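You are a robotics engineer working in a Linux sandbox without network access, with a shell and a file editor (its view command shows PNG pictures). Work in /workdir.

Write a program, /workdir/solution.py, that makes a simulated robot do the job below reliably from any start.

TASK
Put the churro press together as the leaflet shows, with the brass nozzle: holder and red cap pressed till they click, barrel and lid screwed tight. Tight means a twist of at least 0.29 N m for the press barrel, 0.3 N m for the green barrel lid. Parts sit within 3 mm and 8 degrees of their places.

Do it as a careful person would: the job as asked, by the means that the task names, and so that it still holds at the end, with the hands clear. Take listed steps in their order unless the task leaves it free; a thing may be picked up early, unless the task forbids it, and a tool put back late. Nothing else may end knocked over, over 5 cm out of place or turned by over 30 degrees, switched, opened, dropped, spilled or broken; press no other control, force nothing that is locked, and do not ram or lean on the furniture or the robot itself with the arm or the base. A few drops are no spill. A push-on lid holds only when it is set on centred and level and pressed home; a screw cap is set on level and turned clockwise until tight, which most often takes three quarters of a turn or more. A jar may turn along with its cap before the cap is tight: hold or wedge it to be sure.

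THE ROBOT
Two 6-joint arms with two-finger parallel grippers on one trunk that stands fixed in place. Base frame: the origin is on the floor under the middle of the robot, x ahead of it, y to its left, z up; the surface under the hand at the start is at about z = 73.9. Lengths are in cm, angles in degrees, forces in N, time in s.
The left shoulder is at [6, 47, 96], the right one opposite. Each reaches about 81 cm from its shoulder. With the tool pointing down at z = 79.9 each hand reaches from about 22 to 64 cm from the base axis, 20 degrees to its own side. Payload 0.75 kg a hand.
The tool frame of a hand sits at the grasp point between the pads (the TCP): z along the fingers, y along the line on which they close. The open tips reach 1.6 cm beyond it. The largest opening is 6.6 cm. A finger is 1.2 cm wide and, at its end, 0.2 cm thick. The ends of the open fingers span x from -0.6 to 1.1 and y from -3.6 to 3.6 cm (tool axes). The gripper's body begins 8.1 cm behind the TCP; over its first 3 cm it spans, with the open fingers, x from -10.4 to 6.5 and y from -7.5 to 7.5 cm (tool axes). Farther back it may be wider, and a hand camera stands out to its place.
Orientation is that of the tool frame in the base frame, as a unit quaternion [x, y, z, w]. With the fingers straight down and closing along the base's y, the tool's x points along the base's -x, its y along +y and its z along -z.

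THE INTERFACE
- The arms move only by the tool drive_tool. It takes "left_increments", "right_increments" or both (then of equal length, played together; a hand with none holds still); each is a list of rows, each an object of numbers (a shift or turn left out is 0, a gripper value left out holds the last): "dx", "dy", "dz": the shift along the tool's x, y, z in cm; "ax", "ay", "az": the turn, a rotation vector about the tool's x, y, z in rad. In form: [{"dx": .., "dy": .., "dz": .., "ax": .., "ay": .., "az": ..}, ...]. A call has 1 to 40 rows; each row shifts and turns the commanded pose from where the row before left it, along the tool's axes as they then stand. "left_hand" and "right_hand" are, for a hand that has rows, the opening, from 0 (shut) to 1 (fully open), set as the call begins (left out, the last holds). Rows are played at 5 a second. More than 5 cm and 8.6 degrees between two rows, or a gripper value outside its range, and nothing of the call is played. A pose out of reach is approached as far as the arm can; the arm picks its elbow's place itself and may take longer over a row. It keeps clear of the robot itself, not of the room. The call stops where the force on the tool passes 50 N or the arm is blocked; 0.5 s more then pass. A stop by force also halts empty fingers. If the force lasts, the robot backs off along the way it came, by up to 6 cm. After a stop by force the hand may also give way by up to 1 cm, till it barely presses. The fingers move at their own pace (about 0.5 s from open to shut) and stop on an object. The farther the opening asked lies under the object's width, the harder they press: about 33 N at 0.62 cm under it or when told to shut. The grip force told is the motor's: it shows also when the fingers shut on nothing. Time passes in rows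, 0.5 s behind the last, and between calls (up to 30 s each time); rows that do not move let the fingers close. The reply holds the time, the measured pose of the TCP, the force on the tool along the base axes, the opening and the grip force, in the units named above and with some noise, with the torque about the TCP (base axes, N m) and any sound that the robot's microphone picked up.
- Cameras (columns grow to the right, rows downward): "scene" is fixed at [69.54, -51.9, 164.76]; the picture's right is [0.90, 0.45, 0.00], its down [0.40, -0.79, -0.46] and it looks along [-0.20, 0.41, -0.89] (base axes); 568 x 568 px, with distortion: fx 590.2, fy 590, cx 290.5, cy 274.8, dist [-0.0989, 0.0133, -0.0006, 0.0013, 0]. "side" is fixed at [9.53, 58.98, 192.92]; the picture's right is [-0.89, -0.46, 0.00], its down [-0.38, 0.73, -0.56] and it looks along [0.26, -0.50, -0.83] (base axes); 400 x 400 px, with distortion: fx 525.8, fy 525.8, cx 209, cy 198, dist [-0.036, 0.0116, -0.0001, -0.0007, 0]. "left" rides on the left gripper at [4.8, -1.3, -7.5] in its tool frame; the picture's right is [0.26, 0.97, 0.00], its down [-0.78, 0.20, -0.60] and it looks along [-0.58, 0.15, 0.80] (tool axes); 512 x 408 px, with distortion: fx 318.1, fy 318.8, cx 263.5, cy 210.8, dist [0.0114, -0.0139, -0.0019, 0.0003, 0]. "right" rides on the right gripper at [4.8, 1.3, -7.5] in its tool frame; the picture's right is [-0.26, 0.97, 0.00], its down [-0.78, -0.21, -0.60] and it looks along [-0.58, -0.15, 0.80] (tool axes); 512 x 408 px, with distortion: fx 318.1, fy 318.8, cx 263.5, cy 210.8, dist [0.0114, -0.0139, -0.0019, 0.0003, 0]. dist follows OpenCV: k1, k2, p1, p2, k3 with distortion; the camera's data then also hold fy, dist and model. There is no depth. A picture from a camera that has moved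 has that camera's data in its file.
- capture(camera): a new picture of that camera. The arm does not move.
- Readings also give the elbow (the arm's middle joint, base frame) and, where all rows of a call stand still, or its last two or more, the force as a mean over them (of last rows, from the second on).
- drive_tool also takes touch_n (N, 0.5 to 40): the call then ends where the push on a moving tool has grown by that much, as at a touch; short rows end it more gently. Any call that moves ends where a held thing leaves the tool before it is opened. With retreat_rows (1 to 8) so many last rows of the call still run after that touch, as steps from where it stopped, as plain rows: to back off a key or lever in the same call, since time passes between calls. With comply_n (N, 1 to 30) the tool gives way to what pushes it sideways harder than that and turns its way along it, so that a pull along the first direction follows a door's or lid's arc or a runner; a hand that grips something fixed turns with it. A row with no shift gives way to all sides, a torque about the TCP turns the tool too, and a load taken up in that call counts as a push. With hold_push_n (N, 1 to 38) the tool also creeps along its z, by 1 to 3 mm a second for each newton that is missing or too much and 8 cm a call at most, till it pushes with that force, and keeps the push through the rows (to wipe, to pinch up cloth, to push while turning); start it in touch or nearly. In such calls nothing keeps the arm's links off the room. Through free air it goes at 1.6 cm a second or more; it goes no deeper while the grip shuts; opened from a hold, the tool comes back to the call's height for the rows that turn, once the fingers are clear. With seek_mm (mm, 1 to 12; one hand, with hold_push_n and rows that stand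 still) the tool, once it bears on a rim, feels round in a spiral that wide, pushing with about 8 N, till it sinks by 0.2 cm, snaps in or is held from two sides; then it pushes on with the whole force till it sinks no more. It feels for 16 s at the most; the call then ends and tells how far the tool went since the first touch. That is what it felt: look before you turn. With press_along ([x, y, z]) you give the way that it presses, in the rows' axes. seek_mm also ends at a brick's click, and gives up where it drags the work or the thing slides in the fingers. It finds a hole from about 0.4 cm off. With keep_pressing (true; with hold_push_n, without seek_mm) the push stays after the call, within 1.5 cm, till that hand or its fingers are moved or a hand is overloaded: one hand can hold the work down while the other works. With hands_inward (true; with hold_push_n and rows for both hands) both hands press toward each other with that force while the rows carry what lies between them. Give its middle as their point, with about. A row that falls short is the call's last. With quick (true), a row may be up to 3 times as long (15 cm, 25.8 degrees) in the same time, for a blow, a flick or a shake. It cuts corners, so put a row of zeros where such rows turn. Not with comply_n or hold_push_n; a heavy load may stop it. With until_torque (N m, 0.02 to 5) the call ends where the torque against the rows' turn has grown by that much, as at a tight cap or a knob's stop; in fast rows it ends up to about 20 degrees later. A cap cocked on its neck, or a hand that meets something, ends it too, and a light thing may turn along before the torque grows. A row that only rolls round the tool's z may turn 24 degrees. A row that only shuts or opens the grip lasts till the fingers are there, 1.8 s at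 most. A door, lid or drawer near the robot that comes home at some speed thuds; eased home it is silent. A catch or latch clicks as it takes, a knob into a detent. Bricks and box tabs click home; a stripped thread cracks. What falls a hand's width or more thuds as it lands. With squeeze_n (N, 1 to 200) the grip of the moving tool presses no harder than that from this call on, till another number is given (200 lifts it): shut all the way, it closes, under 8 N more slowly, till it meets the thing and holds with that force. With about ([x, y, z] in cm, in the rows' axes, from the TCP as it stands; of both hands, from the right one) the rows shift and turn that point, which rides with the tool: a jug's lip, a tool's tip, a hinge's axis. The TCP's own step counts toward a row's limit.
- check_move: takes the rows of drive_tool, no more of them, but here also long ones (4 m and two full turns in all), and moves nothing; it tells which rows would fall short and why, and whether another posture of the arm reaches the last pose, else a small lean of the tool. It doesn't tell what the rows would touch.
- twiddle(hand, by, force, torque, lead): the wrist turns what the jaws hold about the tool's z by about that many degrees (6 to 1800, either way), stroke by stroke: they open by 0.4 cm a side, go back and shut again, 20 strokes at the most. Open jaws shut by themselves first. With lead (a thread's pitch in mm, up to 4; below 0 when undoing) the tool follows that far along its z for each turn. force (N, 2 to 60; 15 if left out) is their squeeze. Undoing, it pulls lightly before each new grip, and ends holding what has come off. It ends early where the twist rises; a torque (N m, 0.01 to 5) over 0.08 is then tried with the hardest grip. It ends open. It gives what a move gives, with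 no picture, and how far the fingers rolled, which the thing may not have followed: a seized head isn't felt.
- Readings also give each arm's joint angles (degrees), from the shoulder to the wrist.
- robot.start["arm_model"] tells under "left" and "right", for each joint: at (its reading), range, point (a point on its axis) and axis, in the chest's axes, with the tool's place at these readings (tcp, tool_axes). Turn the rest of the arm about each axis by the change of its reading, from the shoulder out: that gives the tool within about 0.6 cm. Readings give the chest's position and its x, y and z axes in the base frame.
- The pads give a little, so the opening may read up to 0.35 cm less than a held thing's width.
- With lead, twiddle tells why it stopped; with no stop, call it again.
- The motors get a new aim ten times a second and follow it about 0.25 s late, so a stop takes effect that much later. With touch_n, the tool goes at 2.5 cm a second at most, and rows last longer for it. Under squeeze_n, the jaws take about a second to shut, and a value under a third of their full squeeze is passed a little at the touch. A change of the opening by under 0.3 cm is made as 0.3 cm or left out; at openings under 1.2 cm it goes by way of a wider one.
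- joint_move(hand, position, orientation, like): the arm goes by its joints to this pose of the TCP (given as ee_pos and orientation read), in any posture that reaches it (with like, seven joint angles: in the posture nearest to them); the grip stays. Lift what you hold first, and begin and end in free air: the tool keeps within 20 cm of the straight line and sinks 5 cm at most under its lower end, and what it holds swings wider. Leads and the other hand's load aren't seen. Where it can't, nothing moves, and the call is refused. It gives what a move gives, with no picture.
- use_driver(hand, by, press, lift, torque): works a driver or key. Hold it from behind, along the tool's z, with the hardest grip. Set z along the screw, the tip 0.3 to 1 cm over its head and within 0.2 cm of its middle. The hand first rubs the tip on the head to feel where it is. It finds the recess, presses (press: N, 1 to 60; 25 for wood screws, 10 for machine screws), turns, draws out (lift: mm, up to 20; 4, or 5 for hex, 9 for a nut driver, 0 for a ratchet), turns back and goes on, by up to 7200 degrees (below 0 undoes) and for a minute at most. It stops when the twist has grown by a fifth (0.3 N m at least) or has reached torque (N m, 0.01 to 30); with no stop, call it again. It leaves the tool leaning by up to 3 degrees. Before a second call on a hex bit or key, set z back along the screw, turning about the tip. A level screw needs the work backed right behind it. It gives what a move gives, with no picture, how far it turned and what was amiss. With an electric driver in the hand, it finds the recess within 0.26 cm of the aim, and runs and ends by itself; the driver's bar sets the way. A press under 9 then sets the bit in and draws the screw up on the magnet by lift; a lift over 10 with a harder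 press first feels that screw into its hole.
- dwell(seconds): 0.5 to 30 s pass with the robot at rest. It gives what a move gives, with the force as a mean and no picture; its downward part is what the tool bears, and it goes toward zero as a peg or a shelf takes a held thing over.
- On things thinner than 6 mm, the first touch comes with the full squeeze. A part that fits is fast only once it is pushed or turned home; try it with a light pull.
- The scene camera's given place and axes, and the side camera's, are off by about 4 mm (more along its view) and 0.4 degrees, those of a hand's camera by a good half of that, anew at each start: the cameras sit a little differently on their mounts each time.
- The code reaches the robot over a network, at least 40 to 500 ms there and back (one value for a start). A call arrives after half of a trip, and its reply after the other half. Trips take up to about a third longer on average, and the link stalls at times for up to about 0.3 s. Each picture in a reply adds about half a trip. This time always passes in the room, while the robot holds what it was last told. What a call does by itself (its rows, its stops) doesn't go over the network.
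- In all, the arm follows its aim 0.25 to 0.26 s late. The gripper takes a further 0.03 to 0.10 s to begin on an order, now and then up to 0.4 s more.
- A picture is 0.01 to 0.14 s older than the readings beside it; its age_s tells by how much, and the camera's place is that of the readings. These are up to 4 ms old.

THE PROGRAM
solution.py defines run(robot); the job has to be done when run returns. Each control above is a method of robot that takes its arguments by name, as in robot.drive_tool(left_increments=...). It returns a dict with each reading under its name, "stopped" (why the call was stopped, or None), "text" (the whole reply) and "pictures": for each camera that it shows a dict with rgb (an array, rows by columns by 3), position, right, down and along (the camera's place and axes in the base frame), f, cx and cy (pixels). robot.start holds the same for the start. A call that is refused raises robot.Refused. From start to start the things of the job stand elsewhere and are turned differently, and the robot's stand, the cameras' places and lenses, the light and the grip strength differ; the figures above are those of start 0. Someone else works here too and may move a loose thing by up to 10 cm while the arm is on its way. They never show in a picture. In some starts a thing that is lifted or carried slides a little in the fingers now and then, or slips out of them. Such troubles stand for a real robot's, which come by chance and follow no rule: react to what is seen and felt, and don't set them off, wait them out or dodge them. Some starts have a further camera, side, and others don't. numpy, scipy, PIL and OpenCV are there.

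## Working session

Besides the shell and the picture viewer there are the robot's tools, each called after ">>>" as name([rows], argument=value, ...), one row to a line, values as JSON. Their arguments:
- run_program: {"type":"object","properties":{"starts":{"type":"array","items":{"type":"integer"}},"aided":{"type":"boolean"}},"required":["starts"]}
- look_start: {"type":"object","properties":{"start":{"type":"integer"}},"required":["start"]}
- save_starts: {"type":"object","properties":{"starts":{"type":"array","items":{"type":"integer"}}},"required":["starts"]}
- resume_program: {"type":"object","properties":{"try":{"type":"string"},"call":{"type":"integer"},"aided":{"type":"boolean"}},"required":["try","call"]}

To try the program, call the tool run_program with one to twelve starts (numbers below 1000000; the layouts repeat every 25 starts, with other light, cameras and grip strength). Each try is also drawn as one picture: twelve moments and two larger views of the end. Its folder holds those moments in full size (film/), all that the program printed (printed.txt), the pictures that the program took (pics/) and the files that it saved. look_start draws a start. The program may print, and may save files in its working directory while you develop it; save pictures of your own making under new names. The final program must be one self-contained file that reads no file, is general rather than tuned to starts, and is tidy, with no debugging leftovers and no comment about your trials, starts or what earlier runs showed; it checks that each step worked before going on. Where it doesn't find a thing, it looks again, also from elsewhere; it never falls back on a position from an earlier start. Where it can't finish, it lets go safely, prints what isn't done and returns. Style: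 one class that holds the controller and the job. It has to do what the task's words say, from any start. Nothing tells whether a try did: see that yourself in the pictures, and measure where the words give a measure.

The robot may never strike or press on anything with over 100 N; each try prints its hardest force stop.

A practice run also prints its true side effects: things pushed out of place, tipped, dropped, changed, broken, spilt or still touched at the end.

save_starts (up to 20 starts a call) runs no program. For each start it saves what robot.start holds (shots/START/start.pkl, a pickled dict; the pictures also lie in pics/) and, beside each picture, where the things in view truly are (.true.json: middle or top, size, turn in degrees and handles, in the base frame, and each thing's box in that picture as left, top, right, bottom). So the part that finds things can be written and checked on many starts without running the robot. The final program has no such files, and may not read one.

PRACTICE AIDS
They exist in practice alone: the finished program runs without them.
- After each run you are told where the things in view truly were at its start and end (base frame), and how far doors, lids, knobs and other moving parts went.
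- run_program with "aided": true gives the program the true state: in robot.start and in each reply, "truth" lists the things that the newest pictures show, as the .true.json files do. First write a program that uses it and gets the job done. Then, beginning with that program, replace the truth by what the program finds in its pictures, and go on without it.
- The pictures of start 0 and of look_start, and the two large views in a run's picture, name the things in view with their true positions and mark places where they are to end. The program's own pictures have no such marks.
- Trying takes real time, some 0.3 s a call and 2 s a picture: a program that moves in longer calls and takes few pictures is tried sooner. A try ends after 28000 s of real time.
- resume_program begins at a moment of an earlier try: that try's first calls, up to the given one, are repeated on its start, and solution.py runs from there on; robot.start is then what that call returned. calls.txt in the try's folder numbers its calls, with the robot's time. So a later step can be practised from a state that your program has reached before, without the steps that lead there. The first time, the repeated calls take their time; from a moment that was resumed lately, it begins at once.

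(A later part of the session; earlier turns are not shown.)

```bash
cd /workdir && cat src/12_shapes.py src/30_calib.py src/40_fit.py
```

```text
# ---------------------------------------------------------------------- shapes

def solid(profile, hidden=(), centre=(0, 0), half=(0, 0)):
    """A profile of (radius, height) points, counter-clockwise, swept round a rectangle or, by default, an axis.

    The hidden points close the profile, but aren't looked for in pictures. The solid holds a raster of the
    distance to its surface, and pieces of edge: their places, directions, two faces' normals, and sharpness.
    """
    outline = np.array(list(profile) + list(hidden), float)
    low, high = np.array([0, outline[:, 1].min()]) - 1, outline.max(0) + 1
    filled = np.zeros(np.ceil((high - low) / 0.02).astype(int)[::-1], np.uint8)
    mirrored = np.where((outline == 0) & [True, False], -1, outline)
    cv2.fillPoly(filled, [np.round((mirrored - low) / 0.02).astype(np.int32)], 1)
    raster = 0.02 * (cv2.distanceTransform(1 - filled, cv2.DIST_L2, 5) - cv2.distanceTransform(filled, cv2.DIST_L2, 5))

    pitch = max(0.22, 0.03 * np.hypot(*half))
    steps = int(np.ceil(outline[:, 0].max() * np.pi / 2 / pitch))
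    sides = unit(np.roll(outline, -1, 0) - outline) @ [[0, -1], [1, 0]]
    rows = []

    def piece(base, angle, point, direction, one, two):
        place = np.r_[centre + base, point[1]] + point[0] * heading(angle)
        rows.append(np.r_[place, direction, one, two, one @ two < 0.85])

    def normal(side, angle):
        return sides[side, 0] * heading(angle) + sides[side, 1] * Z

    corners = np.array([(1, 1), (-1, 1), (-1, -1), (1, -1)]) * half
    for quarter, i in itertools.product(range(4), range(len(profile))):
        start, corner, before = quarter * np.pi / 2, corners[quarter], corners[quarter - 1]
        straight, bent = int(np.linalg.norm(corner - before) / pitch), round(outline[i, 0] * np.pi / 2 / pitch)
        stations = [(before + (corner - before) * (k + 0.5) / straight, start) for k in range(straight)]
        stations += [(corner, start + np.pi / 2 * (k + 0.5) / bent) for k in range(bent)]
        for base, angle in stations if outline[i, 0] > 0 else ():
            piece(base, angle, outline[i], heading(angle + np.pi / 2), normal(i - 1, angle), normal(i, angle))
        if i + 1 < len(profile) and sides[i, 0] > 0.3:
            run, facet = outline[i + 1] - outline[i], np.pi / 2 / steps
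            count = round(np.linalg.norm(run) / pitch)
            for k, j in itertools.product(range(steps), range(count)):
                angle = start + (k + 0.5) * facet
                piece(corner, angle, outline[i] + run * (j + 0.5) / count, unit(run[0] * heading(angle) + run[1] * Z),
                      normal(i, angle - facet / 2), normal(i, angle + facet / 2))
    return SimpleNamespace(centre=np.array(centre, float), half=np.array(half, float), low=low, high=high,
                           raster=raster, edges=np.array(rows).reshape(-1, 13))


def box(x, y, z, seen=True):
    """A box between the given bounds."""
    upper, lower = [(0.1, z[0]), (0.1, z[1])], [(0, z[1]), (0, z[0])]
    return solid(*((upper, lower) if seen else ((), upper + lower)), centre=(np.mean(x), np.mean(y)),
                 half=(np.ptp(x) / 2 - 0.1, np.ptp(y) / 2 - 0.1))


def distance_to(solids, points):
    """The signed distance of points from the solids, in their frame."""
    distance = np.full(points.shape[:-1], np.inf)
    for s in solids:
        flat = np.maximum(np.abs(points[..., :2] - s.centre) - s.half, 0)
        radius, height = np.hypot(flat[..., 0], flat[..., 1]), points[..., 2]
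        r, z = np.minimum(radius, s.high[0] - 0.04), np.clip(height, s.low[1], s.high[1] - 0.04)
        near = s.raster[((z - s.low[1]) / 0.02 + 0.5).astype(int), ((r - s.low[0]) / 0.02 + 0.5).astype(int)]
        beyond = np.hypot(radius - r, height - z)
        distance = np.minimum(distance, near + np.where(beyond > 0, np.hypot(beyond + 0.7, 0.7) - 0.99, 0))
    return distance


def shape(*solids, colour=None, above=-np.inf, turns=1, lying=None):
    """A thing made of solids. Its colour, log(R/G) and log(B/G), shows above some height; turns tells how many
    headings of it look different in a search; lying is the tilt, in degrees, at which it lies on its side."""
    edges = np.vstack([s.edges[distance_to([o for o in solids if o is not s], s.edges[:, :3]) > -0.05] for s in solids])
    inside = (edges[:, :3] - 0.2 * unit(edges[:, 6:9] + edges[:, 9:12]))[edges[:, 2] > above]
    middle = (edges[:, :3].min(0) + edges[:, :3].max(0)) / 2
    return SimpleNamespace(solids=solids, edges=edges, spots=few(inside, 24), middle=middle, colour=colour, turns=turns,
                           lying=lying, height=2 * middle[2], size=np.linalg.norm(edges[:, :3] - middle, axis=1).max())


def few(rows, count):
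    """At most so many of the rows, picked evenly."""
    return rows if len(rows) <= count else rows[(np.arange(count) * 0.618034 % 1 * len(rows)).astype(int)]


def grid(*spans):
    return np.stack(np.meshgrid(*spans, indexing="ij"), -1).reshape(-1, len(spans))

    # ------------------------------------------------------------------ pictures and calibration

    def look(self, hand):
        """A picture of a hand's camera, without its lens's distortion, with the arm's readings."""
        picture = self.call("capture", camera=hand)["pictures"][hand]
        axes = Rotation.from_matrix(np.c_[picture["right"], picture["down"], picture["along"]]).as_matrix()
        lens = np.array([[picture["f"], 0, picture["cx"]], [0, picture["fy"], picture["cy"]], [0, 0, 1]])
        rgb = np.asarray(picture["rgb"])
        maps = cv2.initUndistortRectifyMap(lens, np.array(picture["dist"], float), None, lens, rgb.shape[1::-1], cv2.CV_32F)
        view = SimpleNamespace(
            hand=hand, rgb=cv2.remap(rgb, *maps, cv2.INTER_CUBIC, borderMode=cv2.BORDER_REPLICATE), lens=lens,
            q=self.joints(hand), opening=self.opening(hand), read_tool=self.reading(hand),
            read_camera=frame(picture["position"], axes))
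        view.camera, view.tool = self.true_poses(view)
        self.develop(view)
        return view

    def true_poses(self, view, error=None):
        error = self.error[view.hand] if error is None else error
        tool = self.correction(view.hand, view.q, error) @ view.read_tool
        mount = inverse(view.read_tool) @ view.read_camera
        return tool @ frame(mount[:3, 3] + error[6:9], rotation(error[9:12]) @ mount[:3, :3]), tool

    @staticmethod
    def project(view, points):
        """Pixels of points; those behind the camera land far outside the picture."""
        local = (points - view.camera[:3, 3]) @ (view.camera[:3, :3] @ view.lens.T)
        return np.where(local[..., 2:] > 0.5, local[..., :2] / np.maximum(local[..., 2:], 0.5), -1e4)

    @staticmethod
    def rays(view, pixels):
        """Directions of pixels in the camera's own frame."""
        return unit(np.c_[pixels, np.ones(len(pixels))] @ np.linalg.inv(view.lens).T)

    def add_to_calibration(self, view):
        """Matches the view's features with those of the views before it."""
        grey = cv2.cvtColor(view.rgb, cv2.COLOR_RGB2GRAY)
        lit = cv2.erode((cv2.blur(grey, (9, 9)) > 40).astype(np.uint8), np.ones((5, 5)))
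        points, marks = cv2.SIFT_create(1200, contrastThreshold=0.012).detectAndCompute(grey, lit)
        if len(points) < 20:
            return
        view.marks = np.sqrt(marks / marks.sum(1, keepdims=True)).astype(np.float32)
        view.rays = self.rays(view, np.array([p.pt for p in points]) - 0.25)
        for index, other in enumerate(self.views):
            likeness, rows = view.marks @ other.marks.T, np.arange(len(view.marks))
            best = likeness.argmax(1)
            first, mutual = likeness[rows, best], likeness.argmax(0)[best] == rows
            likeness[rows, best] = 0
            pairs = np.flatnonzero(mutual & (1 - first < 0.6 * (1 - likeness.max(1))))
            if len(pairs) < 10 or np.linalg.norm(view.camera[:3, 3] - other.camera[:3, 3]) < 2:
                continue
            a, b = view.rays[pairs], other.rays[best[pairs]]
            keep = cv2.findEssentialMat(a[:, :2] / a[:, 2:], b[:, :2] / b[:, 2:], np.eye(3), cv2.RANSAC, 0.99, 0.005)[1]
            if keep is not None and keep.sum() >= 10:
                keep = keep.ravel() > 0
                self.matches.append(np.c_[np.tile([len(self.views), index], (keep.sum(), 1)), a[keep], b[keep]])
        self.views.append(view)

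    def calibrate(self):
        """Finds each arm's errors such that matched rays meet, and the table's height from where they meet."""
        if len(self.matches) < 12:
            raise Setback("the pictures share too few features to calibrate the arms")
        matches = np.vstack(self.matches)
        one, two = matches[:, :2].T.astype(int)
        arm = np.array([HANDS.index(view.hand) for view in self.views])
        errors, size = np.array([self.error[h] for h in HANDS]), len(ERROR_SPREAD)

        def cameras(values):
            return np.array([self.true_poses(view, values[a])[0] for view, a in zip(self.views, arm)])

        def misses(poses):
            u = np.einsum("nij,nj->ni", poses[one, :3, :3], matches[:, 2:5])
            v = np.einsum("nij,nj->ni", poses[two, :3, :3], matches[:, 5:8])
            base = poses[two, :3, 3] - poses[one, :3, 3]
            a, b, across = np.cross(base, u), np.cross(v, base), np.cross(u, v)
            pixels = 318 * (a * v).sum(1) / np.sqrt((a * a).sum(1) + (b * b).sum(1))
            points = poses[one, :3, 3] - u * ((b * across).sum(1) / ((across * across).sum(1) + 1e-9))[:, None]
            return pixels, points, np.linalg.norm(across, axis=1)

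        for step, scale in enumerate((20, 10, 5, 2.5, 1.2, 0.7, 0.5, 0.5, 0.5, 0.5, 0.5)):
            poses = cameras(errors)
            pixels, points, parallax = misses(poses)
            if step in (0, 3, 6):
                slopes, rises = np.zeros((2, len(pixels), 2, size))
                for k in range(size):
                    nudged = cameras(errors + 0.01 * ERROR_SPREAD * (np.arange(size) == k))
                    for a in (0, 1):
                        changed = misses(np.where((arm == a)[:, None, None], nudged, poses))
                        slopes[:, a, k], rises[:, a, k] = 100 * (changed[0] - pixels), 100 * (changed[1] - points)[:, 2]
                slopes, rises = slopes.reshape(len(pixels), -1), rises.reshape(len(pixels), -1)
            weight = 1 / (1 + (pixels / scale) ** 2) / (2 * scale) ** 2
            normal = slopes.T @ (slopes * weight[:, None]) + np.eye(2 * size)
            gradient = slopes.T @ (weight * pixels) + (errors / ERROR_SPREAD).ravel()
            if step >= 7:
                sound = (np.abs(pixels) < 0.7) & (parallax > 0.2)
                self.table = self.lowest_level(points[sound, 2])
                level = sound & (np.abs(points[:, 2] - self.table) < 0.25)
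                rise, height = rises[level] - rises[level].mean(0), points[level, 2] - points[level, 2].mean()
                normal, gradient = normal + rise.T @ rise / 0.3 ** 2, gradient + rise.T @ height / 0.3 ** 2
            errors = errors - np.linalg.solve(normal, gradient).reshape(2, size) * ERROR_SPREAD
        if np.median(np.abs(pixels)) > 0.6:
            raise Setback("the calibration of the arms doesn't fit the pictures")
        self.error = dict(zip(HANDS, errors))
        for view in self.views:
            view.camera, view.tool = self.true_poses(view)
        pixels, points, parallax = misses(cameras(errors))
        self.cloud = points[(np.abs(pixels) < 0.7) & (parallax > 0.2)]
        self.table = self.lowest_level(self.cloud[:, 2])

    @staticmethod
    def lowest_level(heights):
        """The lowest height near the table's at which many points lie."""
        levels = np.arange(71, 77, 0.02)
        count = np.exp(-0.5 * ((heights[:, None] - levels) / 0.08) ** 2).sum(0)
        peaks = np.flatnonzero((count > 0.3 * count.max()) & (count >= np.roll(count, -1)))
        return levels[peaks[0]]

    def view_from(self, hand, target, distance, axes):
        """A list of the view, if it can be had, with the target in the clear middle of the picture."""
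        sight = np.array([4.8, -1.3 * SIDE[hand], -7.5]) + distance * unit([-0.36, 0.13 * SIDE[hand], 0.92])
        pose = self.within_reach(hand, frame(target - axes @ sight, axes))
        if pose is None or self.clearance(hand, [pose], FULL_OPENING).min() < 2:
            return []
        self.travel(hand, pose)
        return [self.look(hand)]

    def views_of(self, hand, target, distance, slants=((-70, 0), (0, 10), (70, 0))):
        """Views of a place from slants: pairs of a turn off the arm's own bearing and a lean, in degrees."""
        x, y, _ = target - self.shoulder[hand]
        self.park(OTHER[hand])
        return [view for turn, lean in np.array(slants) * DEG
                for view in self.view_from(hand, target, distance, tool_axes(np.arctan2(y, x) + turn, lean))]

    def survey(self):
        """Both hands look the table over from varied postures. The first such views also calibrate the arms."""
        stations = ((52, 42, 40, 10, 5, 0), (52, 36, 36, 65, -15, 90), (55, 34, 38, -55, 20, -80),
                    (56, 22, 36, 0, 15, -10), (50, 20, 33, -90, 0, 0), (54, 8, 38, -45, 22, -40),
                    (50, 0, 37, -5, 20, -70), (46, 12, 34, 40, 8, 20), (36, 2, 33, -105, 15, -70))
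        views, farther = [], len(self.views) / 9 if self.cloud is None else 5 * ("barrel" in self.done)
        for hand in HANDS:
            self.park(hand)
        for hand, side in SIDE.items():
            for x, y, distance, yaw, lean, toward in stations:
                axes = tool_axes(side * yaw * DEG, lean * DEG, side * toward * DEG)
                views += self.view_from(hand, np.array([x, side * y, self.table + 2]), distance + farther, axes)
            self.park(hand)
        if self.cloud is None:
            for view in views:
                self.add_to_calibration(view)
            self.calibrate()
        return views

    # ------------------------------------------------------------------ fitting shapes to pictures

    def develop(self, view):
        """Adds to a view where the fingers leave it clear, its colour gradients as a tensor in units of its grain,
        its edges as blurred waves of their direction, and its chroma."""
        tone = cv2.GaussianBlur(np.sqrt(view.rgb / np.float32(255)), (0, 0), 0.7)
        dx, dy = cv2.Scharr(tone, -1, 1, 0), cv2.Scharr(tone, -1, 0, 1)
        tensor = np.dstack([(dx * dx).sum(2), (dx * dy).sum(2), (dy * dy).sum(2)])
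        view.clear = np.zeros(tone.shape[:2], np.uint8)
        view.clear[4:-4, 4:-4] = 1
        for corners in finger_corners(view.opening):
            hull = cv2.convexHull(self.project(view, carry(view.tool, corners)).astype(np.int32))
            cv2.fillConvexPoly(view.clear, hull, 0)
        grain = np.percentile((tensor[..., 0] + tensor[..., 2])[view.clear > 0], 30)
        view.tensor = tensor = tensor / np.float32(0.05 + 4 * grain)
        cos, sin = tensor[..., 0] - tensor[..., 2], 2 * tensor[..., 1]
        power, angle = np.hypot(cos, sin), np.arctan2(sin, cos) / 2
        pixels, across = np.indices(power.shape)[::-1].transpose(1, 2, 0), np.dstack([np.cos(angle), np.sin(angle)])
        beside = [cv2.remap(power, (pixels + way * across).astype(np.float32), None, cv2.INTER_LINEAR) for way in (1, -1)]
        thin = (power >= np.maximum(*beside)) * view.clear * power / (power + 2)
        waves = [cv2.GaussianBlur(thin * wave(n * angle), (0, 0), 1.8) * 4.5 for n in (2, 4) for wave in (np.cos, np.sin)]
        view.waves = np.dstack(waves) / np.maximum(cv2.GaussianBlur(thin, (0, 0), 1.8) * 4.5, 1)[..., None]
        logs = np.log(cv2.blur(view.rgb, (3, 3)) + np.float32(8))
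        view.chroma = logs[..., ::2] - logs[..., 1:2]

    @staticmethod
    def at_pixels(picture, pixels):
        """The picture's values at the pixels, or zero outside it."""
        pixels = pixels.astype(np.float32)
        return cv2.remap(picture, pixels, None, cv2.INTER_NEAREST) if pixels.ndim == 3 \
            else cv2.remap(picture, pixels[None], None, cv2.INTER_NEAREST)[0]

    @staticmethod
    def outline(part, eye):
        """The pieces of edge that stand out when a part is seen from this place in its frame."""
        sight = eye - part.edges[:, :3]
        one, two = (sight * part.edges[:, 6:9]).sum(1) > 0, (sight * part.edges[:, 9:12]).sum(1) > 0
        return part.edges[(one != two) | (one & (part.edges[:, 12] > 0))]

    def hidden(self, points, eye, scene):
        """Which points the things of the scene, pairs of a name and a pose, hide from the eye."""
        hidden = np.zeros(len(points), bool)
        for name, pose in scene:
            local, solids = carry(inverse(pose), points), self.parts[name].solids
            way, gone, left = unit(carry(inverse(pose), eye) - local), np.full(len(points), 0.15), np.flatnonzero(~hidden)
            while len(left):
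                gap = distance_to(solids, local[left] + way[left] * gone[left, None])
                hidden[left[gap < -0.04]] = True
                gone[left] += np.maximum(gap, 0.15)
                left = left[(gap >= -0.04) & (gone[left] < np.minimum(np.linalg.norm(eye - points[left], axis=1), 25))]
        return hidden

    def evidence(self, name, pose, view, scene, reach):
        """For each piece of edge in sight: the picture's edges across it, within reach in pixels, how far it moves
        across when the part is shifted or turned about its middle, and how much it counts."""
        part, eye = self.parts[name], view.camera[:3, 3]
        edges = self.outline(part, carry(inverse(pose), eye))
        points, tangents = carry(pose, edges[:, :3]), edges[:, 3:6] @ pose[:3, :3].T
        seen = self.at_pixels(view.clear, self.project(view, points)) > 0
        seen[seen] = ~self.hidden(points[seen], eye, [(name, pose), *scene])
        if seen.sum() < 8:
            return None
        points, pixels = points[seen], self.project(view, points[seen])
        along = (self.project(view, points + 0.01 * tangents[seen]) - pixels) * 100
        across = unit(along) @ [[0, 1], [-1, 0]]
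        shift = np.stack([((self.project(view, points + 0.01 * axis) - pixels) * across).sum(1) * 100 for axis in (X, Y, Z)], 1)
        spots = pixels[:, None] + across[:, None] * np.arange(-reach, reach + 0.1, 0.5)[:, None]
        tensor = cv2.remap(view.tensor, spots.astype(np.float32), None, cv2.INTER_CUBIC)
        u, v = across[:, :1], across[:, 1:]
        power = np.maximum(tensor[..., 0] * u * u + 2 * tensor[..., 1] * u * v + tensor[..., 2] * v * v, 0)
        peak = (power > np.roll(power, 1, 1)) & (power >= np.roll(power, -1, 1)) & (self.at_pixels(view.clear, spots) > 0)
        aligned = np.clip(power / (np.abs(tensor[..., 0] + tensor[..., 2]) + 1e-6), 0, 1) ** 8
        return SimpleNamespace(
            pixels=pixels, peaks=(peak * aligned * power / (power + 1))[:, 1:-1],
            slopes=np.c_[shift, np.cross(points - carry(pose, part.middle), shift)],
            weight=np.linalg.norm(along, axis=1) / np.linalg.norm(shift, axis=1))

    def fit(self, name, pose, views, doubt, scene=(), axes=np.eye(3)):
        """Fits a part's edges to the views. Its pose is known within doubt: three shifts and three turns, in these axes.

        The result tells the pose, the share of the edges that the pictures bear out, and how many were in sight."""
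        middle, moved, spread = self.parts[name].middle, np.zeros(6), np.kron(np.eye(2), axes) / np.maximum(doubt, 1e-5)
        prior = spread @ spread.T
        for blurs in ((2.0, 1.5, 1.2), (1.2, 1.0, 0.8), (0.8, 0.7, 0.7)):
            reach = int(4 * blurs[0]) + 1
            found = [e for e in (self.evidence(name, pose, view, scene, reach) for view in views) if e]
            if not found:
                return SimpleNamespace(pose=pose, score=0.0, count=0)
            peaks, slopes, weight = (np.concatenate([getattr(e, key) for e in found]) for key in ("peaks", "slopes", "weight"))
            offsets, step = np.arange(-reach, reach + 0.1, 0.5)[1:-1], np.zeros(6)
            for blur in np.repeat(blurs, 3):
                pull = peaks * np.exp(-0.5 * ((offsets - (slopes @ step)[:, None]) / blur) ** 2)
                support = pull.sum(1)
                trust = weight * support / (support + 0.15) / (2 * blur) ** 2
                normal = slopes.T @ (slopes * trust[:, None]) + prior
                step = np.linalg.solve(normal, slopes.T @ (trust * (pull @ offsets) / (support + 1e-9)) - prior @ moved)
            centre, turn = carry(pose, middle), rotation(step[3:])
            pose, moved = frame(centre + step[:3] - turn @ centre, turn) @ pose, moved + step
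        borne_out = (peaks * np.exp(-0.5 * ((offsets - (slopes @ step)[:, None]) / 1.2) ** 2)).max(1)
        return SimpleNamespace(pose=pose, score=borne_out @ weight / weight.sum(), count=len(weight))

    def match(self, name, pose, shifts, views, scene=None, pieces=90):
        """How well a part's edges, and how well its colour, agree with the views at each of these shifts from the pose."""
        part, sums = self.parts[name], np.zeros((4, len(shifts)))
        colour_range = np.float32([0.25, 0.35 + 0.8 * part.colour[0] ** 4])
        for view in views:
            eye, basis = view.camera[:3, 3], (view.camera[:3, :3] @ view.lens.T).astype(np.float32)
            spots = carry(pose, part.spots)
            if not self.at_pixels(view.clear, self.project(view, spots + few(shifts, 5)[:, None])).any():
                continue
            edges = few(self.outline(part, carry(inverse(pose), eye)), pieces)
            if scene is not None:
                edges = edges[~self.hidden(carry(pose, edges[:, :3]), eye, [(name, pose), *scene])]
            points, tangents = carry(pose, edges[:, :3]), edges[:, 3:6] @ pose[:3, :3].T
            along = self.project(view, points + 0.01 * tangents) - self.project(view, points)
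            angle = np.arctan2(along[:, 0], -along[:, 1])
            local = (np.vstack([spots, points]) - eye).astype(np.float32) @ basis + (shifts.astype(np.float32) @ basis)[:, None]
            pixels = local[..., :2] / np.maximum(local[..., 2:], 0.5)
            clear, count = self.at_pixels(view.clear, pixels), len(spots)
            off = (self.at_pixels(view.chroma, pixels[:, :count]) - np.float32(part.colour)) / colour_range
            sums[2] += (clear[:, :count] / (1 + off[..., 0] ** 4 + off[..., 1] ** 4)).sum(1)
            sums[3] += clear[:, :count].sum(1)
            if len(points):
                waves = np.stack([wave(n * angle) for n in (2, 4) for wave in (np.cos, np.sin)], 1).astype(np.float32)
                sums[0] += self.at_pixels(view.waves, pixels[:, count:]).reshape(len(shifts), -1) @ waves.ravel() / 2
                sums[1] += clear[:, count:].sum(1)
        return sums[0] / (sums[1] + 0.5 * pieces), sums[2] / (sums[3] + 6)
```

```bash
cd /workdir && cat src/45_find.py src/50_plan.py
```

```text
    # ------------------------------------------------------------------ finding things

    def resting(self, name, tilt):
        """A part's poses at each heading when it rests, so tilted, with its middle over the origin."""
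        part, poses = self.parts[name], []
        count = part.turns if tilt in (0, 180) else 32
        for yaw in np.arange(count) * 2 * np.pi / count:
            axes = rotation(Z * yaw) @ rotation(Y * tilt * DEG)
            poses.append(frame(-(axes @ part.middle) * [1, 1, 0] - Z * (part.edges[:, :3] @ axes[2]).min(), axes))
        return poses

    def home_in(self, name, pose, views, span, doubt, scene=(), turns=(0,), axes=np.eye(3)):
        """Searches within a span along each of the axes, and at these turns about the vertical, then fits the part."""
        centre = carry(pose, self.parts[name].middle)
        pitch = min((np.linalg.norm(view.camera[:3, 3] - centre) for view in views), default=40) / 150
        shifts = grid(*[np.linspace(-s, s, 2 * min(round(s / pitch), 45) + 1) for s in span]) @ axes.T
        best = []
        for turn in turns:
            turned = frame(centre - rotation(Z * turn) @ centre, rotation(Z * turn)) @ pose
            edges, colour = self.match(name, turned, shifts, views, scene, pieces=150)
            merit = edges * (0.3 + colour)
            best.append((merit.max(), shifted(turned, shifts[merit.argmax()])))
        found = self.fit(name, max(best, key=lambda pair: pair[0])[1], views, doubt, scene, axes)
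        found.edges, found.colour = (value[0] for value in self.match(name, found.pose, np.zeros((1, 3)), views, scene))
        found.merit = found.edges * (0.3 + found.colour)
        return found

    def crowds(self, name, pose):
        """Whether the part would lie deep in another thing there."""
        spots = carry(pose, self.parts[name].spots)
        return any(np.mean(distance_to(self.parts[other].solids, carry(inverse(place), spots)) < 0.15) > 0.3
                   for other, place in self.things.items() if other != name and "tray" not in other + name)

    def search(self, name, views, tilt, low, high):
        """The best fit of a part, resting at this tilt, anywhere between two corners of the table."""
        part, poses, hits, fits = self.parts[name], self.resting(name, tilt), [], []
        pitch, height = (1.0, 0.0) if part.size > 10 else (0.5, 0.75 * TRAY_FLOOR)
        tile = grid(*[np.arange(-7.5, 8) * pitch] * 2, [0])
        rough = poses[:1] if part.size < 5 and tilt in (0, 180) else poses
        for centre in grid(*[np.arange(a, b, 16 * pitch) + 8 * pitch for a, b in zip(low, high)], [self.table + height]):
            near = self.best_views(views, centre + tile, 5)
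            for pose in rough:
                edges, colour = self.match(name, shifted(pose, centre), tile, near, pieces=60)
                merit = edges * (0.3 + colour)
                hits.append((merit.max(), shifted(pose, centre + tile[merit.argmax()])))
        hits = [hit for hit in sorted(hits, key=lambda hit: -hit[0])[:60] if not self.crowds(name, hit[1])]
        turns = np.linspace(-np.pi, np.pi, 2 * len(poses) // len(rough) + 1) / len(rough) if len(poses) > 1 else (0,)
        doubt = [0.3, 0.3, 0.3, *[0.03 if tilt else 0.005] * 2, 0.05 * (len(poses) > 1)]
        least = 0.5 * hits[0][0] if hits else 0
        while hits and len(fits) < 6 and hits[0][0] >= least:
            pose = hits[0][1]
            near = self.best_views(views, carry(pose, part.spots), 8)
            fits.append(self.home_in(name, pose, near, (pitch, pitch, height), doubt, self.scene(name, pose), turns))
            hits = [hit for hit in hits if np.linalg.norm(carry(hit[1], part.spots) - carry(pose, part.spots), axis=1).max() > 3]
        return max(fits, key=lambda found: found.merit, default=None)

    def best_views(self, views, points, count):
        """The views that show most of these points, and from nearest."""
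        worth = [self.at_pixels(view.clear, self.project(view, points)).mean()
                 / np.linalg.norm(view.camera[:3, 3] - points.mean(0)) for view in views]
        return [views[i] for i in np.argsort(worth)[::-1][:count] if worth[i] > 0]

    def find_leaflet(self):
        """The leaflet is the steep plane that holds most of the features high over the table."""
        points = self.cloud - self.table * Z
        points = points[(points[:, 2] > 3) & (points[:, 2] < 28) & (points[:, 0] > 58) & (points[:, 0] < 90)]
        basis, dice = np.c_[np.ones(len(points)), points[:, 1:]], np.random.default_rng(0)
        trios = [dice.choice(len(points), 3, replace=False) for _ in range(200 if len(points) > 3 else 0)]
        on_plane = max((np.abs(basis @ np.linalg.lstsq(basis[trio], points[trio, 0], rcond=None)[0] - points[:, 0]) < 0.3
                        for trio in trios), key=np.sum, default=np.zeros(1))
        if on_plane.sum() >= 15:
            x, slant, lean = np.linalg.lstsq(basis[on_plane], points[on_plane, 0], rcond=None)[0]
            y = np.percentile(points[on_plane, 1], (1, 99)).mean()
            axes = rotation(-Z * np.arctan(slant)) @ rotation(Y * np.arctan(lean))
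            self.things["leaflet"] = frame([x + slant * y, y, self.table], axes)

    def scene(self, name, pose):
        """The things, resting or held, that may hide a part at this pose."""
        loads = [(load.name, self.tool(hand) @ load.pose) for hand, load in self.held.items() if load]
        return [(other, place) for other, place in [*self.things.items(), *loads] if other != name and self.parts[other].colour
                and np.linalg.norm((carry(place, self.parts[other].middle) - pose[:3, 3])[:2]) < self.parts[other].size + 12]

    def borne_out(self, name, found):
        """Whether a fit is too good for chance. Long straight edges fit by chance more easily."""
        return found.score > (0.45 if self.parts[name].size > 7.5 else 0.34)

    def sight(self, name, views, span=1.0, turns=(0,)):
        """Updates the pose of a thing from views of its place. Tells whether it is still there."""
        part, pose = self.parts[name], self.things[name]
        tilt = 0.04 if name == "nozzle" or abs(pose[2, 2]) < 0.7 else 0.004
        doubt = [0.5, 0.5, 0.15, tilt, tilt, 0.05 * (part.turns > 1 or abs(pose[2, 2]) < 0.7)]
        found = self.home_in(name, pose, views, (span, span, 0), doubt, self.scene(name, pose), turns)
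        self.p('sight', name, found.score, found.edges, found.colour, (found.pose - pose)[:3, 3], self.off(name, found.pose))
        there = self.borne_out(name, found) and found.colour > 0.12
        if there:
            self.things[name] = found.pose
        return there

    def check_places(self, hand, names):
        """Makes sure that nobody has moved these things, as far as the hand sees them. Each is doubted once a step."""
        view = self.look(hand)
        for name in (name for name in names if name not in self.done + self.doubted):
            pose = self.things[name]
            found = self.fit(name, pose, [view], [0.3, 0.3, 0.1, 0.004, 0.004, 0.01], self.scene(name, pose))
            self.p('place', name, found.score, found.count)
            if found.count > 60 and not self.borne_out(name, found):
                self.doubted.append(name)
                raise Setback(f"the {name} isn't where it was")

    def find(self, name, views, low, high, tilts):
        """Searches the views for a thing between two corners of the table. Tells whether it is there."""
        fits = [self.search(name, views, tilt, low, high) for tilt in tilts]
        found = max(filter(None, fits), key=lambda fit: fit.merit * fit.score * (3 + fit.pose[2, 2]), default=None)
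        self.p('find', name, *[np.array([f.merit, f.score]) for f in fits if f], self.off(name, found and found.pose))
        if found and found.merit > 0.18 and self.borne_out(name, found):
            self.things[name] = found.pose
        return name in self.things

    def tilts(self, name):
        """The tilts, in degrees, at which a thing can rest."""
        return [0, *filter(None, [self.parts[name].lying])]

    def find_things(self, names):
        """Surveys the table and finds these things: near where they were, or on their tray's side of the stand, else
        anywhere in new views."""
        views, before, missing = self.survey(), {name: self.things.pop(name, None) for name in names}, {}
        self.things["platform"] = frame(self.table * Z)
        self.find_leaflet()
        for name, pose in before.items():
            side = 0 if name == "stand" else 1 if name in ("left_tray", "pan", "seal", "nozzle", "steel_nozzle") else -1
            place = np.array([51, self.things.get("stand", frame(6 * Y))[1, 3] + 24 * side])
            place = place if pose is None else carry(pose, self.parts[name].middle)[:2]
            if not self.find(name, views, place - [16, 20], place + [16, 20], self.tilts(name)):
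                missing[name] = place
        self.reseat()
        for name, place in missing.items():
            self.find_again(name, place)

    def find_again(self, name, place):
        """Looks for a thing in new views, round a place and then all over the table, and makes sure of it from near."""
        views = []
        for places in (np.array([place]), grid((28, 52), (-42, -14, 14, 42))):
            for x, y in places:
                views += self.views_of(self.nearer_hand(y), np.array([x, y, self.table]), 36, ((-50, 5), (0, 15), (50, 5)))
            if self.find(name, views, places.min(0) - 15, places.max(0) + 15, self.tilts(name)):
                middle = carry(self.things[name], self.parts[name].middle)
                self.reseat()
                if self.sight(name, self.views_of(self.nearer_hand(middle[1]), middle, 24) or views):
                    return
                del self.things[name]
        if name in STEPS or name == "stand":
            raise Setback(f"the {name} isn't to be found")

    def nearer_hand(self, y):
        """The hand that looks at things on this side of the table."""
        hand = "left" if y > 0 else "right"
        return OTHER[hand] if self.held[hand] else hand

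    # ------------------------------------------------------------------ planning

    def gaps(self, points, skip=()):
        """How far points lie from the table and the things on it."""
        flat = points.reshape(-1, 3)
        gaps = flat[:, 2] - self.table
        for name, pose in self.things.items():
            part = self.parts[name]
            near = np.flatnonzero(np.linalg.norm(flat - carry(pose, part.middle), axis=1) < part.size + 8)
            if len(near) and name not in skip:
                gaps[near] = np.minimum(gaps[near], distance_to(part.solids, carry(inverse(pose), flat[near])))
        return gaps.reshape(points.shape[:-1])

    def clearance(self, hand, poses, opening, load=None, skip=()):
        """The gaps round the hand, and round what it holds, with one row for each of its poses."""
        balls = hand_balls(hand, opening)
        if load:
            points = carry(load.pose, few(self.parts[load.name].edges[:, :3], 120))
            balls = np.vstack([balls, np.c_[points, np.zeros(len(points))]])
        return self.gaps(np.array([carry(pose, balls[:, :3]) for pose in poses]), skip) - balls[:, 3]

    def leeway(self, hand, pose):
        """How far a pose keeps the arm from its limits, a straight elbow and a straight wrist."""
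        q = self.posture(hand, pose)
        return min(self.joint_margin(q), (q[2] - 25 * DEG) / 5, q[4] - 16 * DEG)

    def strain(self, hand, poses, opening, skip=()):
        """How awkward a row of poses is for an arm. It is over 50 where one touches something, infinite if out of reach."""
        leeway = min(self.leeway(hand, pose) for pose in poses)
        if leeway < 2 * DEG:
            return np.inf
        q, gaps = np.array([self.posture(hand, pose) for pose in poses]), self.clearance(hand, poses, opening, skip=skip)
        if np.ptp(q, axis=0).max() > 70 * DEG:
            return np.inf
        balls = hand_balls(hand, opening)
        room = np.minimum(0.15 + 0.7 * (1.6 - balls[:, 2]), 1) + balls[:, 3] / 2
        crowding = (np.maximum(1 - gaps / room, 0) ** 2).max(0).sum()
        return 3 * DEG / leeway + 0.08 * (q[:, [3, 5]] ** 2).sum(1).mean() + crowding + 50 * (gaps.min() < 0)

    def within_reach(self, hand, pose, least=0):
        """The pose, drawn toward the shoulder as far as is needed to reach it; None if that doesn't help."""
        inward = unit((self.shoulder[hand] - pose[:3, 3]) * [1, 1, 0])
        nearer = (shifted(pose, inward * gone) for gone in range(least, 25))
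        return next((pose for pose in nearer if self.leeway(hand, pose) > 2 * DEG), None)

    def sweep(self, hand, stops, pitch):
        """Joint angles that lead from the arm's posture through the given ones, each about a pitch from the last."""
        path = [self.joints(hand)]
        for q in stops:
            poses = [self.forward(hand, path[-1] + (q - path[-1]) * s) for s in np.linspace(0, 1, 5)]
            steps = [inverse(a) @ b for a, b in zip(poses, poses[1:])]
            length = sum(max(np.linalg.norm(s[:3, 3]), 30 * np.linalg.norm(rotation_vector(s[:3, :3]))) for s in steps)
            shares = np.linspace(0, 1, int(length / pitch) + 2)[1:]
            path += list(path[-1] + np.outer(shares - 0.11 * np.sin(2 * np.pi * shares), q - path[-1]))
        return path[1:]

    def travel(self, hand, goal):
        """Goes to a pose by the lowest way that keeps the hand and its load clear of things."""
        start, ways = self.tool(hand), []
        for height, inward in [(-10, 0), *itertools.product((14, 20, 26, 32, 38, 44), (0, 10))]:
            vias = [self.within_reach(hand, shifted(pose, Z * max(self.table + height - pose[2, 3], 0)), inward)
                    for pose in (start, goal) if inward or self.table + height > pose[2, 3]]
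            stops = [self.motor_angles(hand, pose, self.posture(hand, pose)) for pose in [*vias, goal] if pose is not None]
            if self.joint_margin(stops[-1]) < -2 * DEG:
                raise Setback(f"the {hand} arm can't reach {goal[:3, 3].round(1)}")
            poses = np.array([start] + [self.correction(hand, q) @ self.forward(hand, q) for q in self.sweep(hand, stops, 1.5)])
            gaps = self.clearance(hand, poses, self.opening(hand), self.held[hand]).min(1)
            near_ends = [gaps[end] - 0.2 + 0.15 * np.linalg.norm(poses[:, :3, 3] - poses[end, :3, 3], axis=1) for end in (0, -1)]
            ways.append(((gaps - np.minimum(np.minimum(*near_ends), 3)).min(), gaps.min() - min(gaps[0], 0.3), stops))
            if ways[-1][0] >= 0:
                break
        _, gap, stops = max(ways, key=lambda way: way[0])
        if gap < -0.2:
            raise Setback(f"the {hand} arm has no clear way to {goal[:3, 3].round(1)}")
        self.follow(hand, self.sweep(hand, stops, 2.2 if self.held[hand] else 2.8))

    def seat(self, name):
        """Where a part belongs."""
        step, stand = STEPS[name], self.things["stand"]
        x, y, _ = carry(self.things[step.on], [-0.95 * (name == "pan"), 0, self.parts[step.on].height])
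        return frame([x, y, stand[2, 3] + step.height], stand[:3, :3])

    def reseat(self):
        """What has been fitted goes where the stand goes."""
        for name in self.done if "stand" in self.things else ():
            self.things[name] = self.seat(name)

    def ways_in(self, name):
        """The rows of poses by which a part can come to its seat: the pan from the side, the others from above."""
        seat, over = self.seat(name), Z * STEPS[name].entry
        if name == "pan":
            return [[seat @ frame(over + [-0.8, side, 0.6]), seat @ frame(over + [-0.8, 0, 0.6]), seat] for side in (9.5, -9.5)]
        spins = np.arange(0, 360, 180 if name == "holder" else 15) * DEG
        return [[shifted(spun(seat, spin), up) for up in (over + 1.2 * Z, STEPS[name].rest * Z)] for spin in spins]

    def best_way(self, hand, name, grasp, ways):
        """Of the ways that a part can go, the one that is easiest with this grasp: its strain and the part's poses."""
        opening = min(STEPS[name].width + 1, FULL_OPENING)
        return min(((self.strain(hand, [pose @ grasp for pose in way], opening), way) for way in ways), key=lambda pair: pair[0])

    def grasps(self, hand, name, higher):
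        """The ways to grip a part as it rests: how unfavourable each is, and the tool's pose in the part's frame.

        The pan is taken by its handle, the seal by its wall, and the others across their axes."""
        pose, tips = self.things[name], STEPS[name].tips
        if pose[2, 2] > 0.7:
            for spin, lean in grid(np.arange(0, 360, 180 if name == "pan" else 15), (0, 10, 20, 30, 40, -10, -20, -30)) * DEG:
                axes = tool_axes(spin, lean)
                contact = [-6.6 * (name == "pan"), 0, tips + higher + 0.5 * np.cos(lean) + 0.5 * abs(np.sin(lean))]
                yield 1.5 * abs(lean), frame(contact - axes @ [0.3, -2.12 * SIDE[hand] * (name == "seal"), 1.1], axes)
        else:
            across, levels = np.arctan2(pose[2, 1], pose[2, 0]), (4.5, 6.5, tips + 0.9) if tips > 5 else (tips + 0.35,)
            for roll, half, lean, level in grid((0, 12, 24, -12, -24), (0, 180), np.r_[30:150:10, -30:-150:-10], levels):
                axes = tool_axes(across + (half + roll) * DEG, lean * DEG)
                drawback = (abs(lean) + 2 * abs(roll)) * DEG + 0.1 * abs(level - self.parts[name].middle[2])
                yield drawback, frame(level * Z - axes @ [0.3, 0, 0.6 + 1.3 * higher], axes)

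    def plan(self, name, ways, hands=HANDS):
        """The hand and the grasp with which a part is best taken and brought along one of the ways, or None.

        Where room is short, the fingers open less, or grip higher."""
        width, lift, best, least = STEPS[name].width, Z * (5 if name == "nozzle" else 2.5), None, 50
        options = [(penalty + drawback, hand, grasp, min(width + room, FULL_OPENING))
                   for penalty, (room, higher) in enumerate(((1.8, 0), (1.0, 0), (1.2, 0.42)))
                   for hand in hands for drawback, grasp in self.grasps(hand, name, higher)]
        for cost, hand, grasp, opening in sorted(options, key=lambda option: option[0]):
            if cost + 0.3 > least:
                break
            tool = self.things[name] @ grasp
            cost += self.strain(hand, [backed(tool, 6.5), backed(tool, 2), tool, shifted(tool, lift)], opening)
            if cost < least:
                gap = min(self.clearance(hand, [tool], shut, skip=(name,)).min() for shut in (width, (width + opening) / 2))
                cost += self.best_way(hand, name, grasp, ways)[0] + 10 * max(0.15 - gap, 0) + 50 * (gap < 0)
            if cost < least:
                least, best = cost, SimpleNamespace(hand=hand, grasp=grasp, opening=opening, lift=lift, cost=cost)
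        return best

    def ways_aside(self, name):
        """The rows of poses by which a part can be put down on the bare table, upright or as it lies, such that a hand
        can then fit it."""
        things, part, options = dict(self.things), self.parts[name], []
        poses = self.resting(name, 0)[::4] + (self.resting(name, part.lying)[::4] if part.lying else [])
        for place, pose in itertools.product(grid([29], [-24, 22], [self.table]), poses):
            pose = self.things[name] = shifted(pose, place)
            free = self.gaps(carry(pose, few(part.edges[:, :3], 60)) + 0.5 * Z, (name,)).min() > 0.4
            onward = free and self.plan(name, self.ways_in(name), ["left" if place[1] > 0 else "right"])
            for spin in np.arange(0, 360, 360 if name == "pan" else 180 if name == "holder" else 12) * DEG if onward else ():
                options.append([shifted(spun(pose, spin), 3 * Z), spun(pose, spin)])
        self.things = things
        return options

    def tightness(self, poses, room):
        """For each pose of the stand, the square of what it lacks of so much room."""
        rim = few(self.parts["stand"].solids[0].edges[:, :3], 70) * [1, 1, 0] + 0.9 * Z
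        gaps = self.gaps(np.array([carry(pose, rim) for pose in poses]), ("stand", *self.done))
        return np.maximum(room - gaps.min(1), 0) ** 2

    def column_first(self):
        """Whether the stand has its column, and not its open side, toward the robot."""
        return bool(self.things["stand"][0, 0] < 0)

    def stand_site(self):
        """The stand's pose at the site: square to the robot, and clear of the trays. If the pan is still to go in
        from the far side, the site is nearer the left arm."""
        places = grid(np.arange(-1.2, 2.5, 0.3), np.arange(-2, 3.5, 0.5), [0])
        site = frame([*SITE, self.things["stand"][2, 3]], rotation(Z * np.pi * self.column_first()))
        site = site @ frame([-1, -4.5 * (self.column_first() and "pan" not in self.done), 0])
        costs = 20 * self.tightness([shifted(site, place) for place in places], 1.0) + np.linalg.norm(places, axis=1)
        return shifted(site, places[costs.argmin()])

    def stand_route(self):
        """The poses by which the stand goes to the site. Till the pan is in, they end where a hand has room for that."""
        stand, site = self.things["stand"], self.stand_site()

        def route(via, pitch):
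            corners = np.array([stand[:3, 3], via, site[:3, 3]])
            gone = np.cumsum(np.linalg.norm(np.diff(corners, axis=0, prepend=corners[:1]), axis=1))
            poses = [frame([np.interp(s, gone, column) for column in corners.T],
                           rotation(Z * (yaw_of(stand) + min(s / 12, 1) * yaw_of(site @ inverse(stand)))))
                     for s in np.linspace(0, gone[-1], int(gone[-1] / pitch) + 2)]
            return gone[-1] + 10 * pitch * self.tightness(poses, 1.5).sum(), poses

        vias = grid(np.arange(27, 45, 1.5), stand[1, 3] + np.arange(-4, 4.1), [stand[2, 3]])
        poses = route(min(vias, key=lambda via: route(via, 1.0)[0]), 0.35)[1]
        return list(itertools.takewhile(lambda pose: "pan" in self.done or carry(pose, -8 * X)[0] > 25, poses))

    def stand_grasp(self, route, tired):
        """The hand that can best draw the stand, its pose in the stand's frame, and the width that it grips.

        That is the wall of the ring or else, since the stand easily tips toward its column, the column's foot."""
        holds, plans = [(0, np.array([6.4, 0, 5]), yaw, 3.9) for yaw in (0, np.pi)], []
        if not self.column_first():
            holds = [(2 * abs(bearing), 3.1 * heading(bearing) + 7.8 * Z, bearing + spin, 1.3)
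                     for bearing, spin in grid((-75, -65, -55, -45, 45, 55, 65, 75), (-90, 90)) * DEG]
        for hand, (cost, point, yaw, width), lean in itertools.product(HANDS, holds, np.arange(-50, 51, 5) * DEG):
            axes = tool_axes(yaw, lean)
            grasp = frame(point - axes @ [0.3, 0, 0.6], axes)
            for pose, skip in ((route[0], ()), (route[-1], ("stand", "pan"))):
                cost += self.strain(hand, [backed(pose @ grasp, back) for back in (6, 1.2)], width + 1.3, skip)
            if cost < 50 and min(self.leeway(hand, pose @ grasp) for pose in route[::3]) > 2 * DEG:
                plans.append((cost + abs(lean) + 50 * (hand == tired), hand, grasp, width))
        if not plans:
            raise Setback("no hand reaches the stand")
        return min(plans, key=lambda plan: plan[0])[1:]
```

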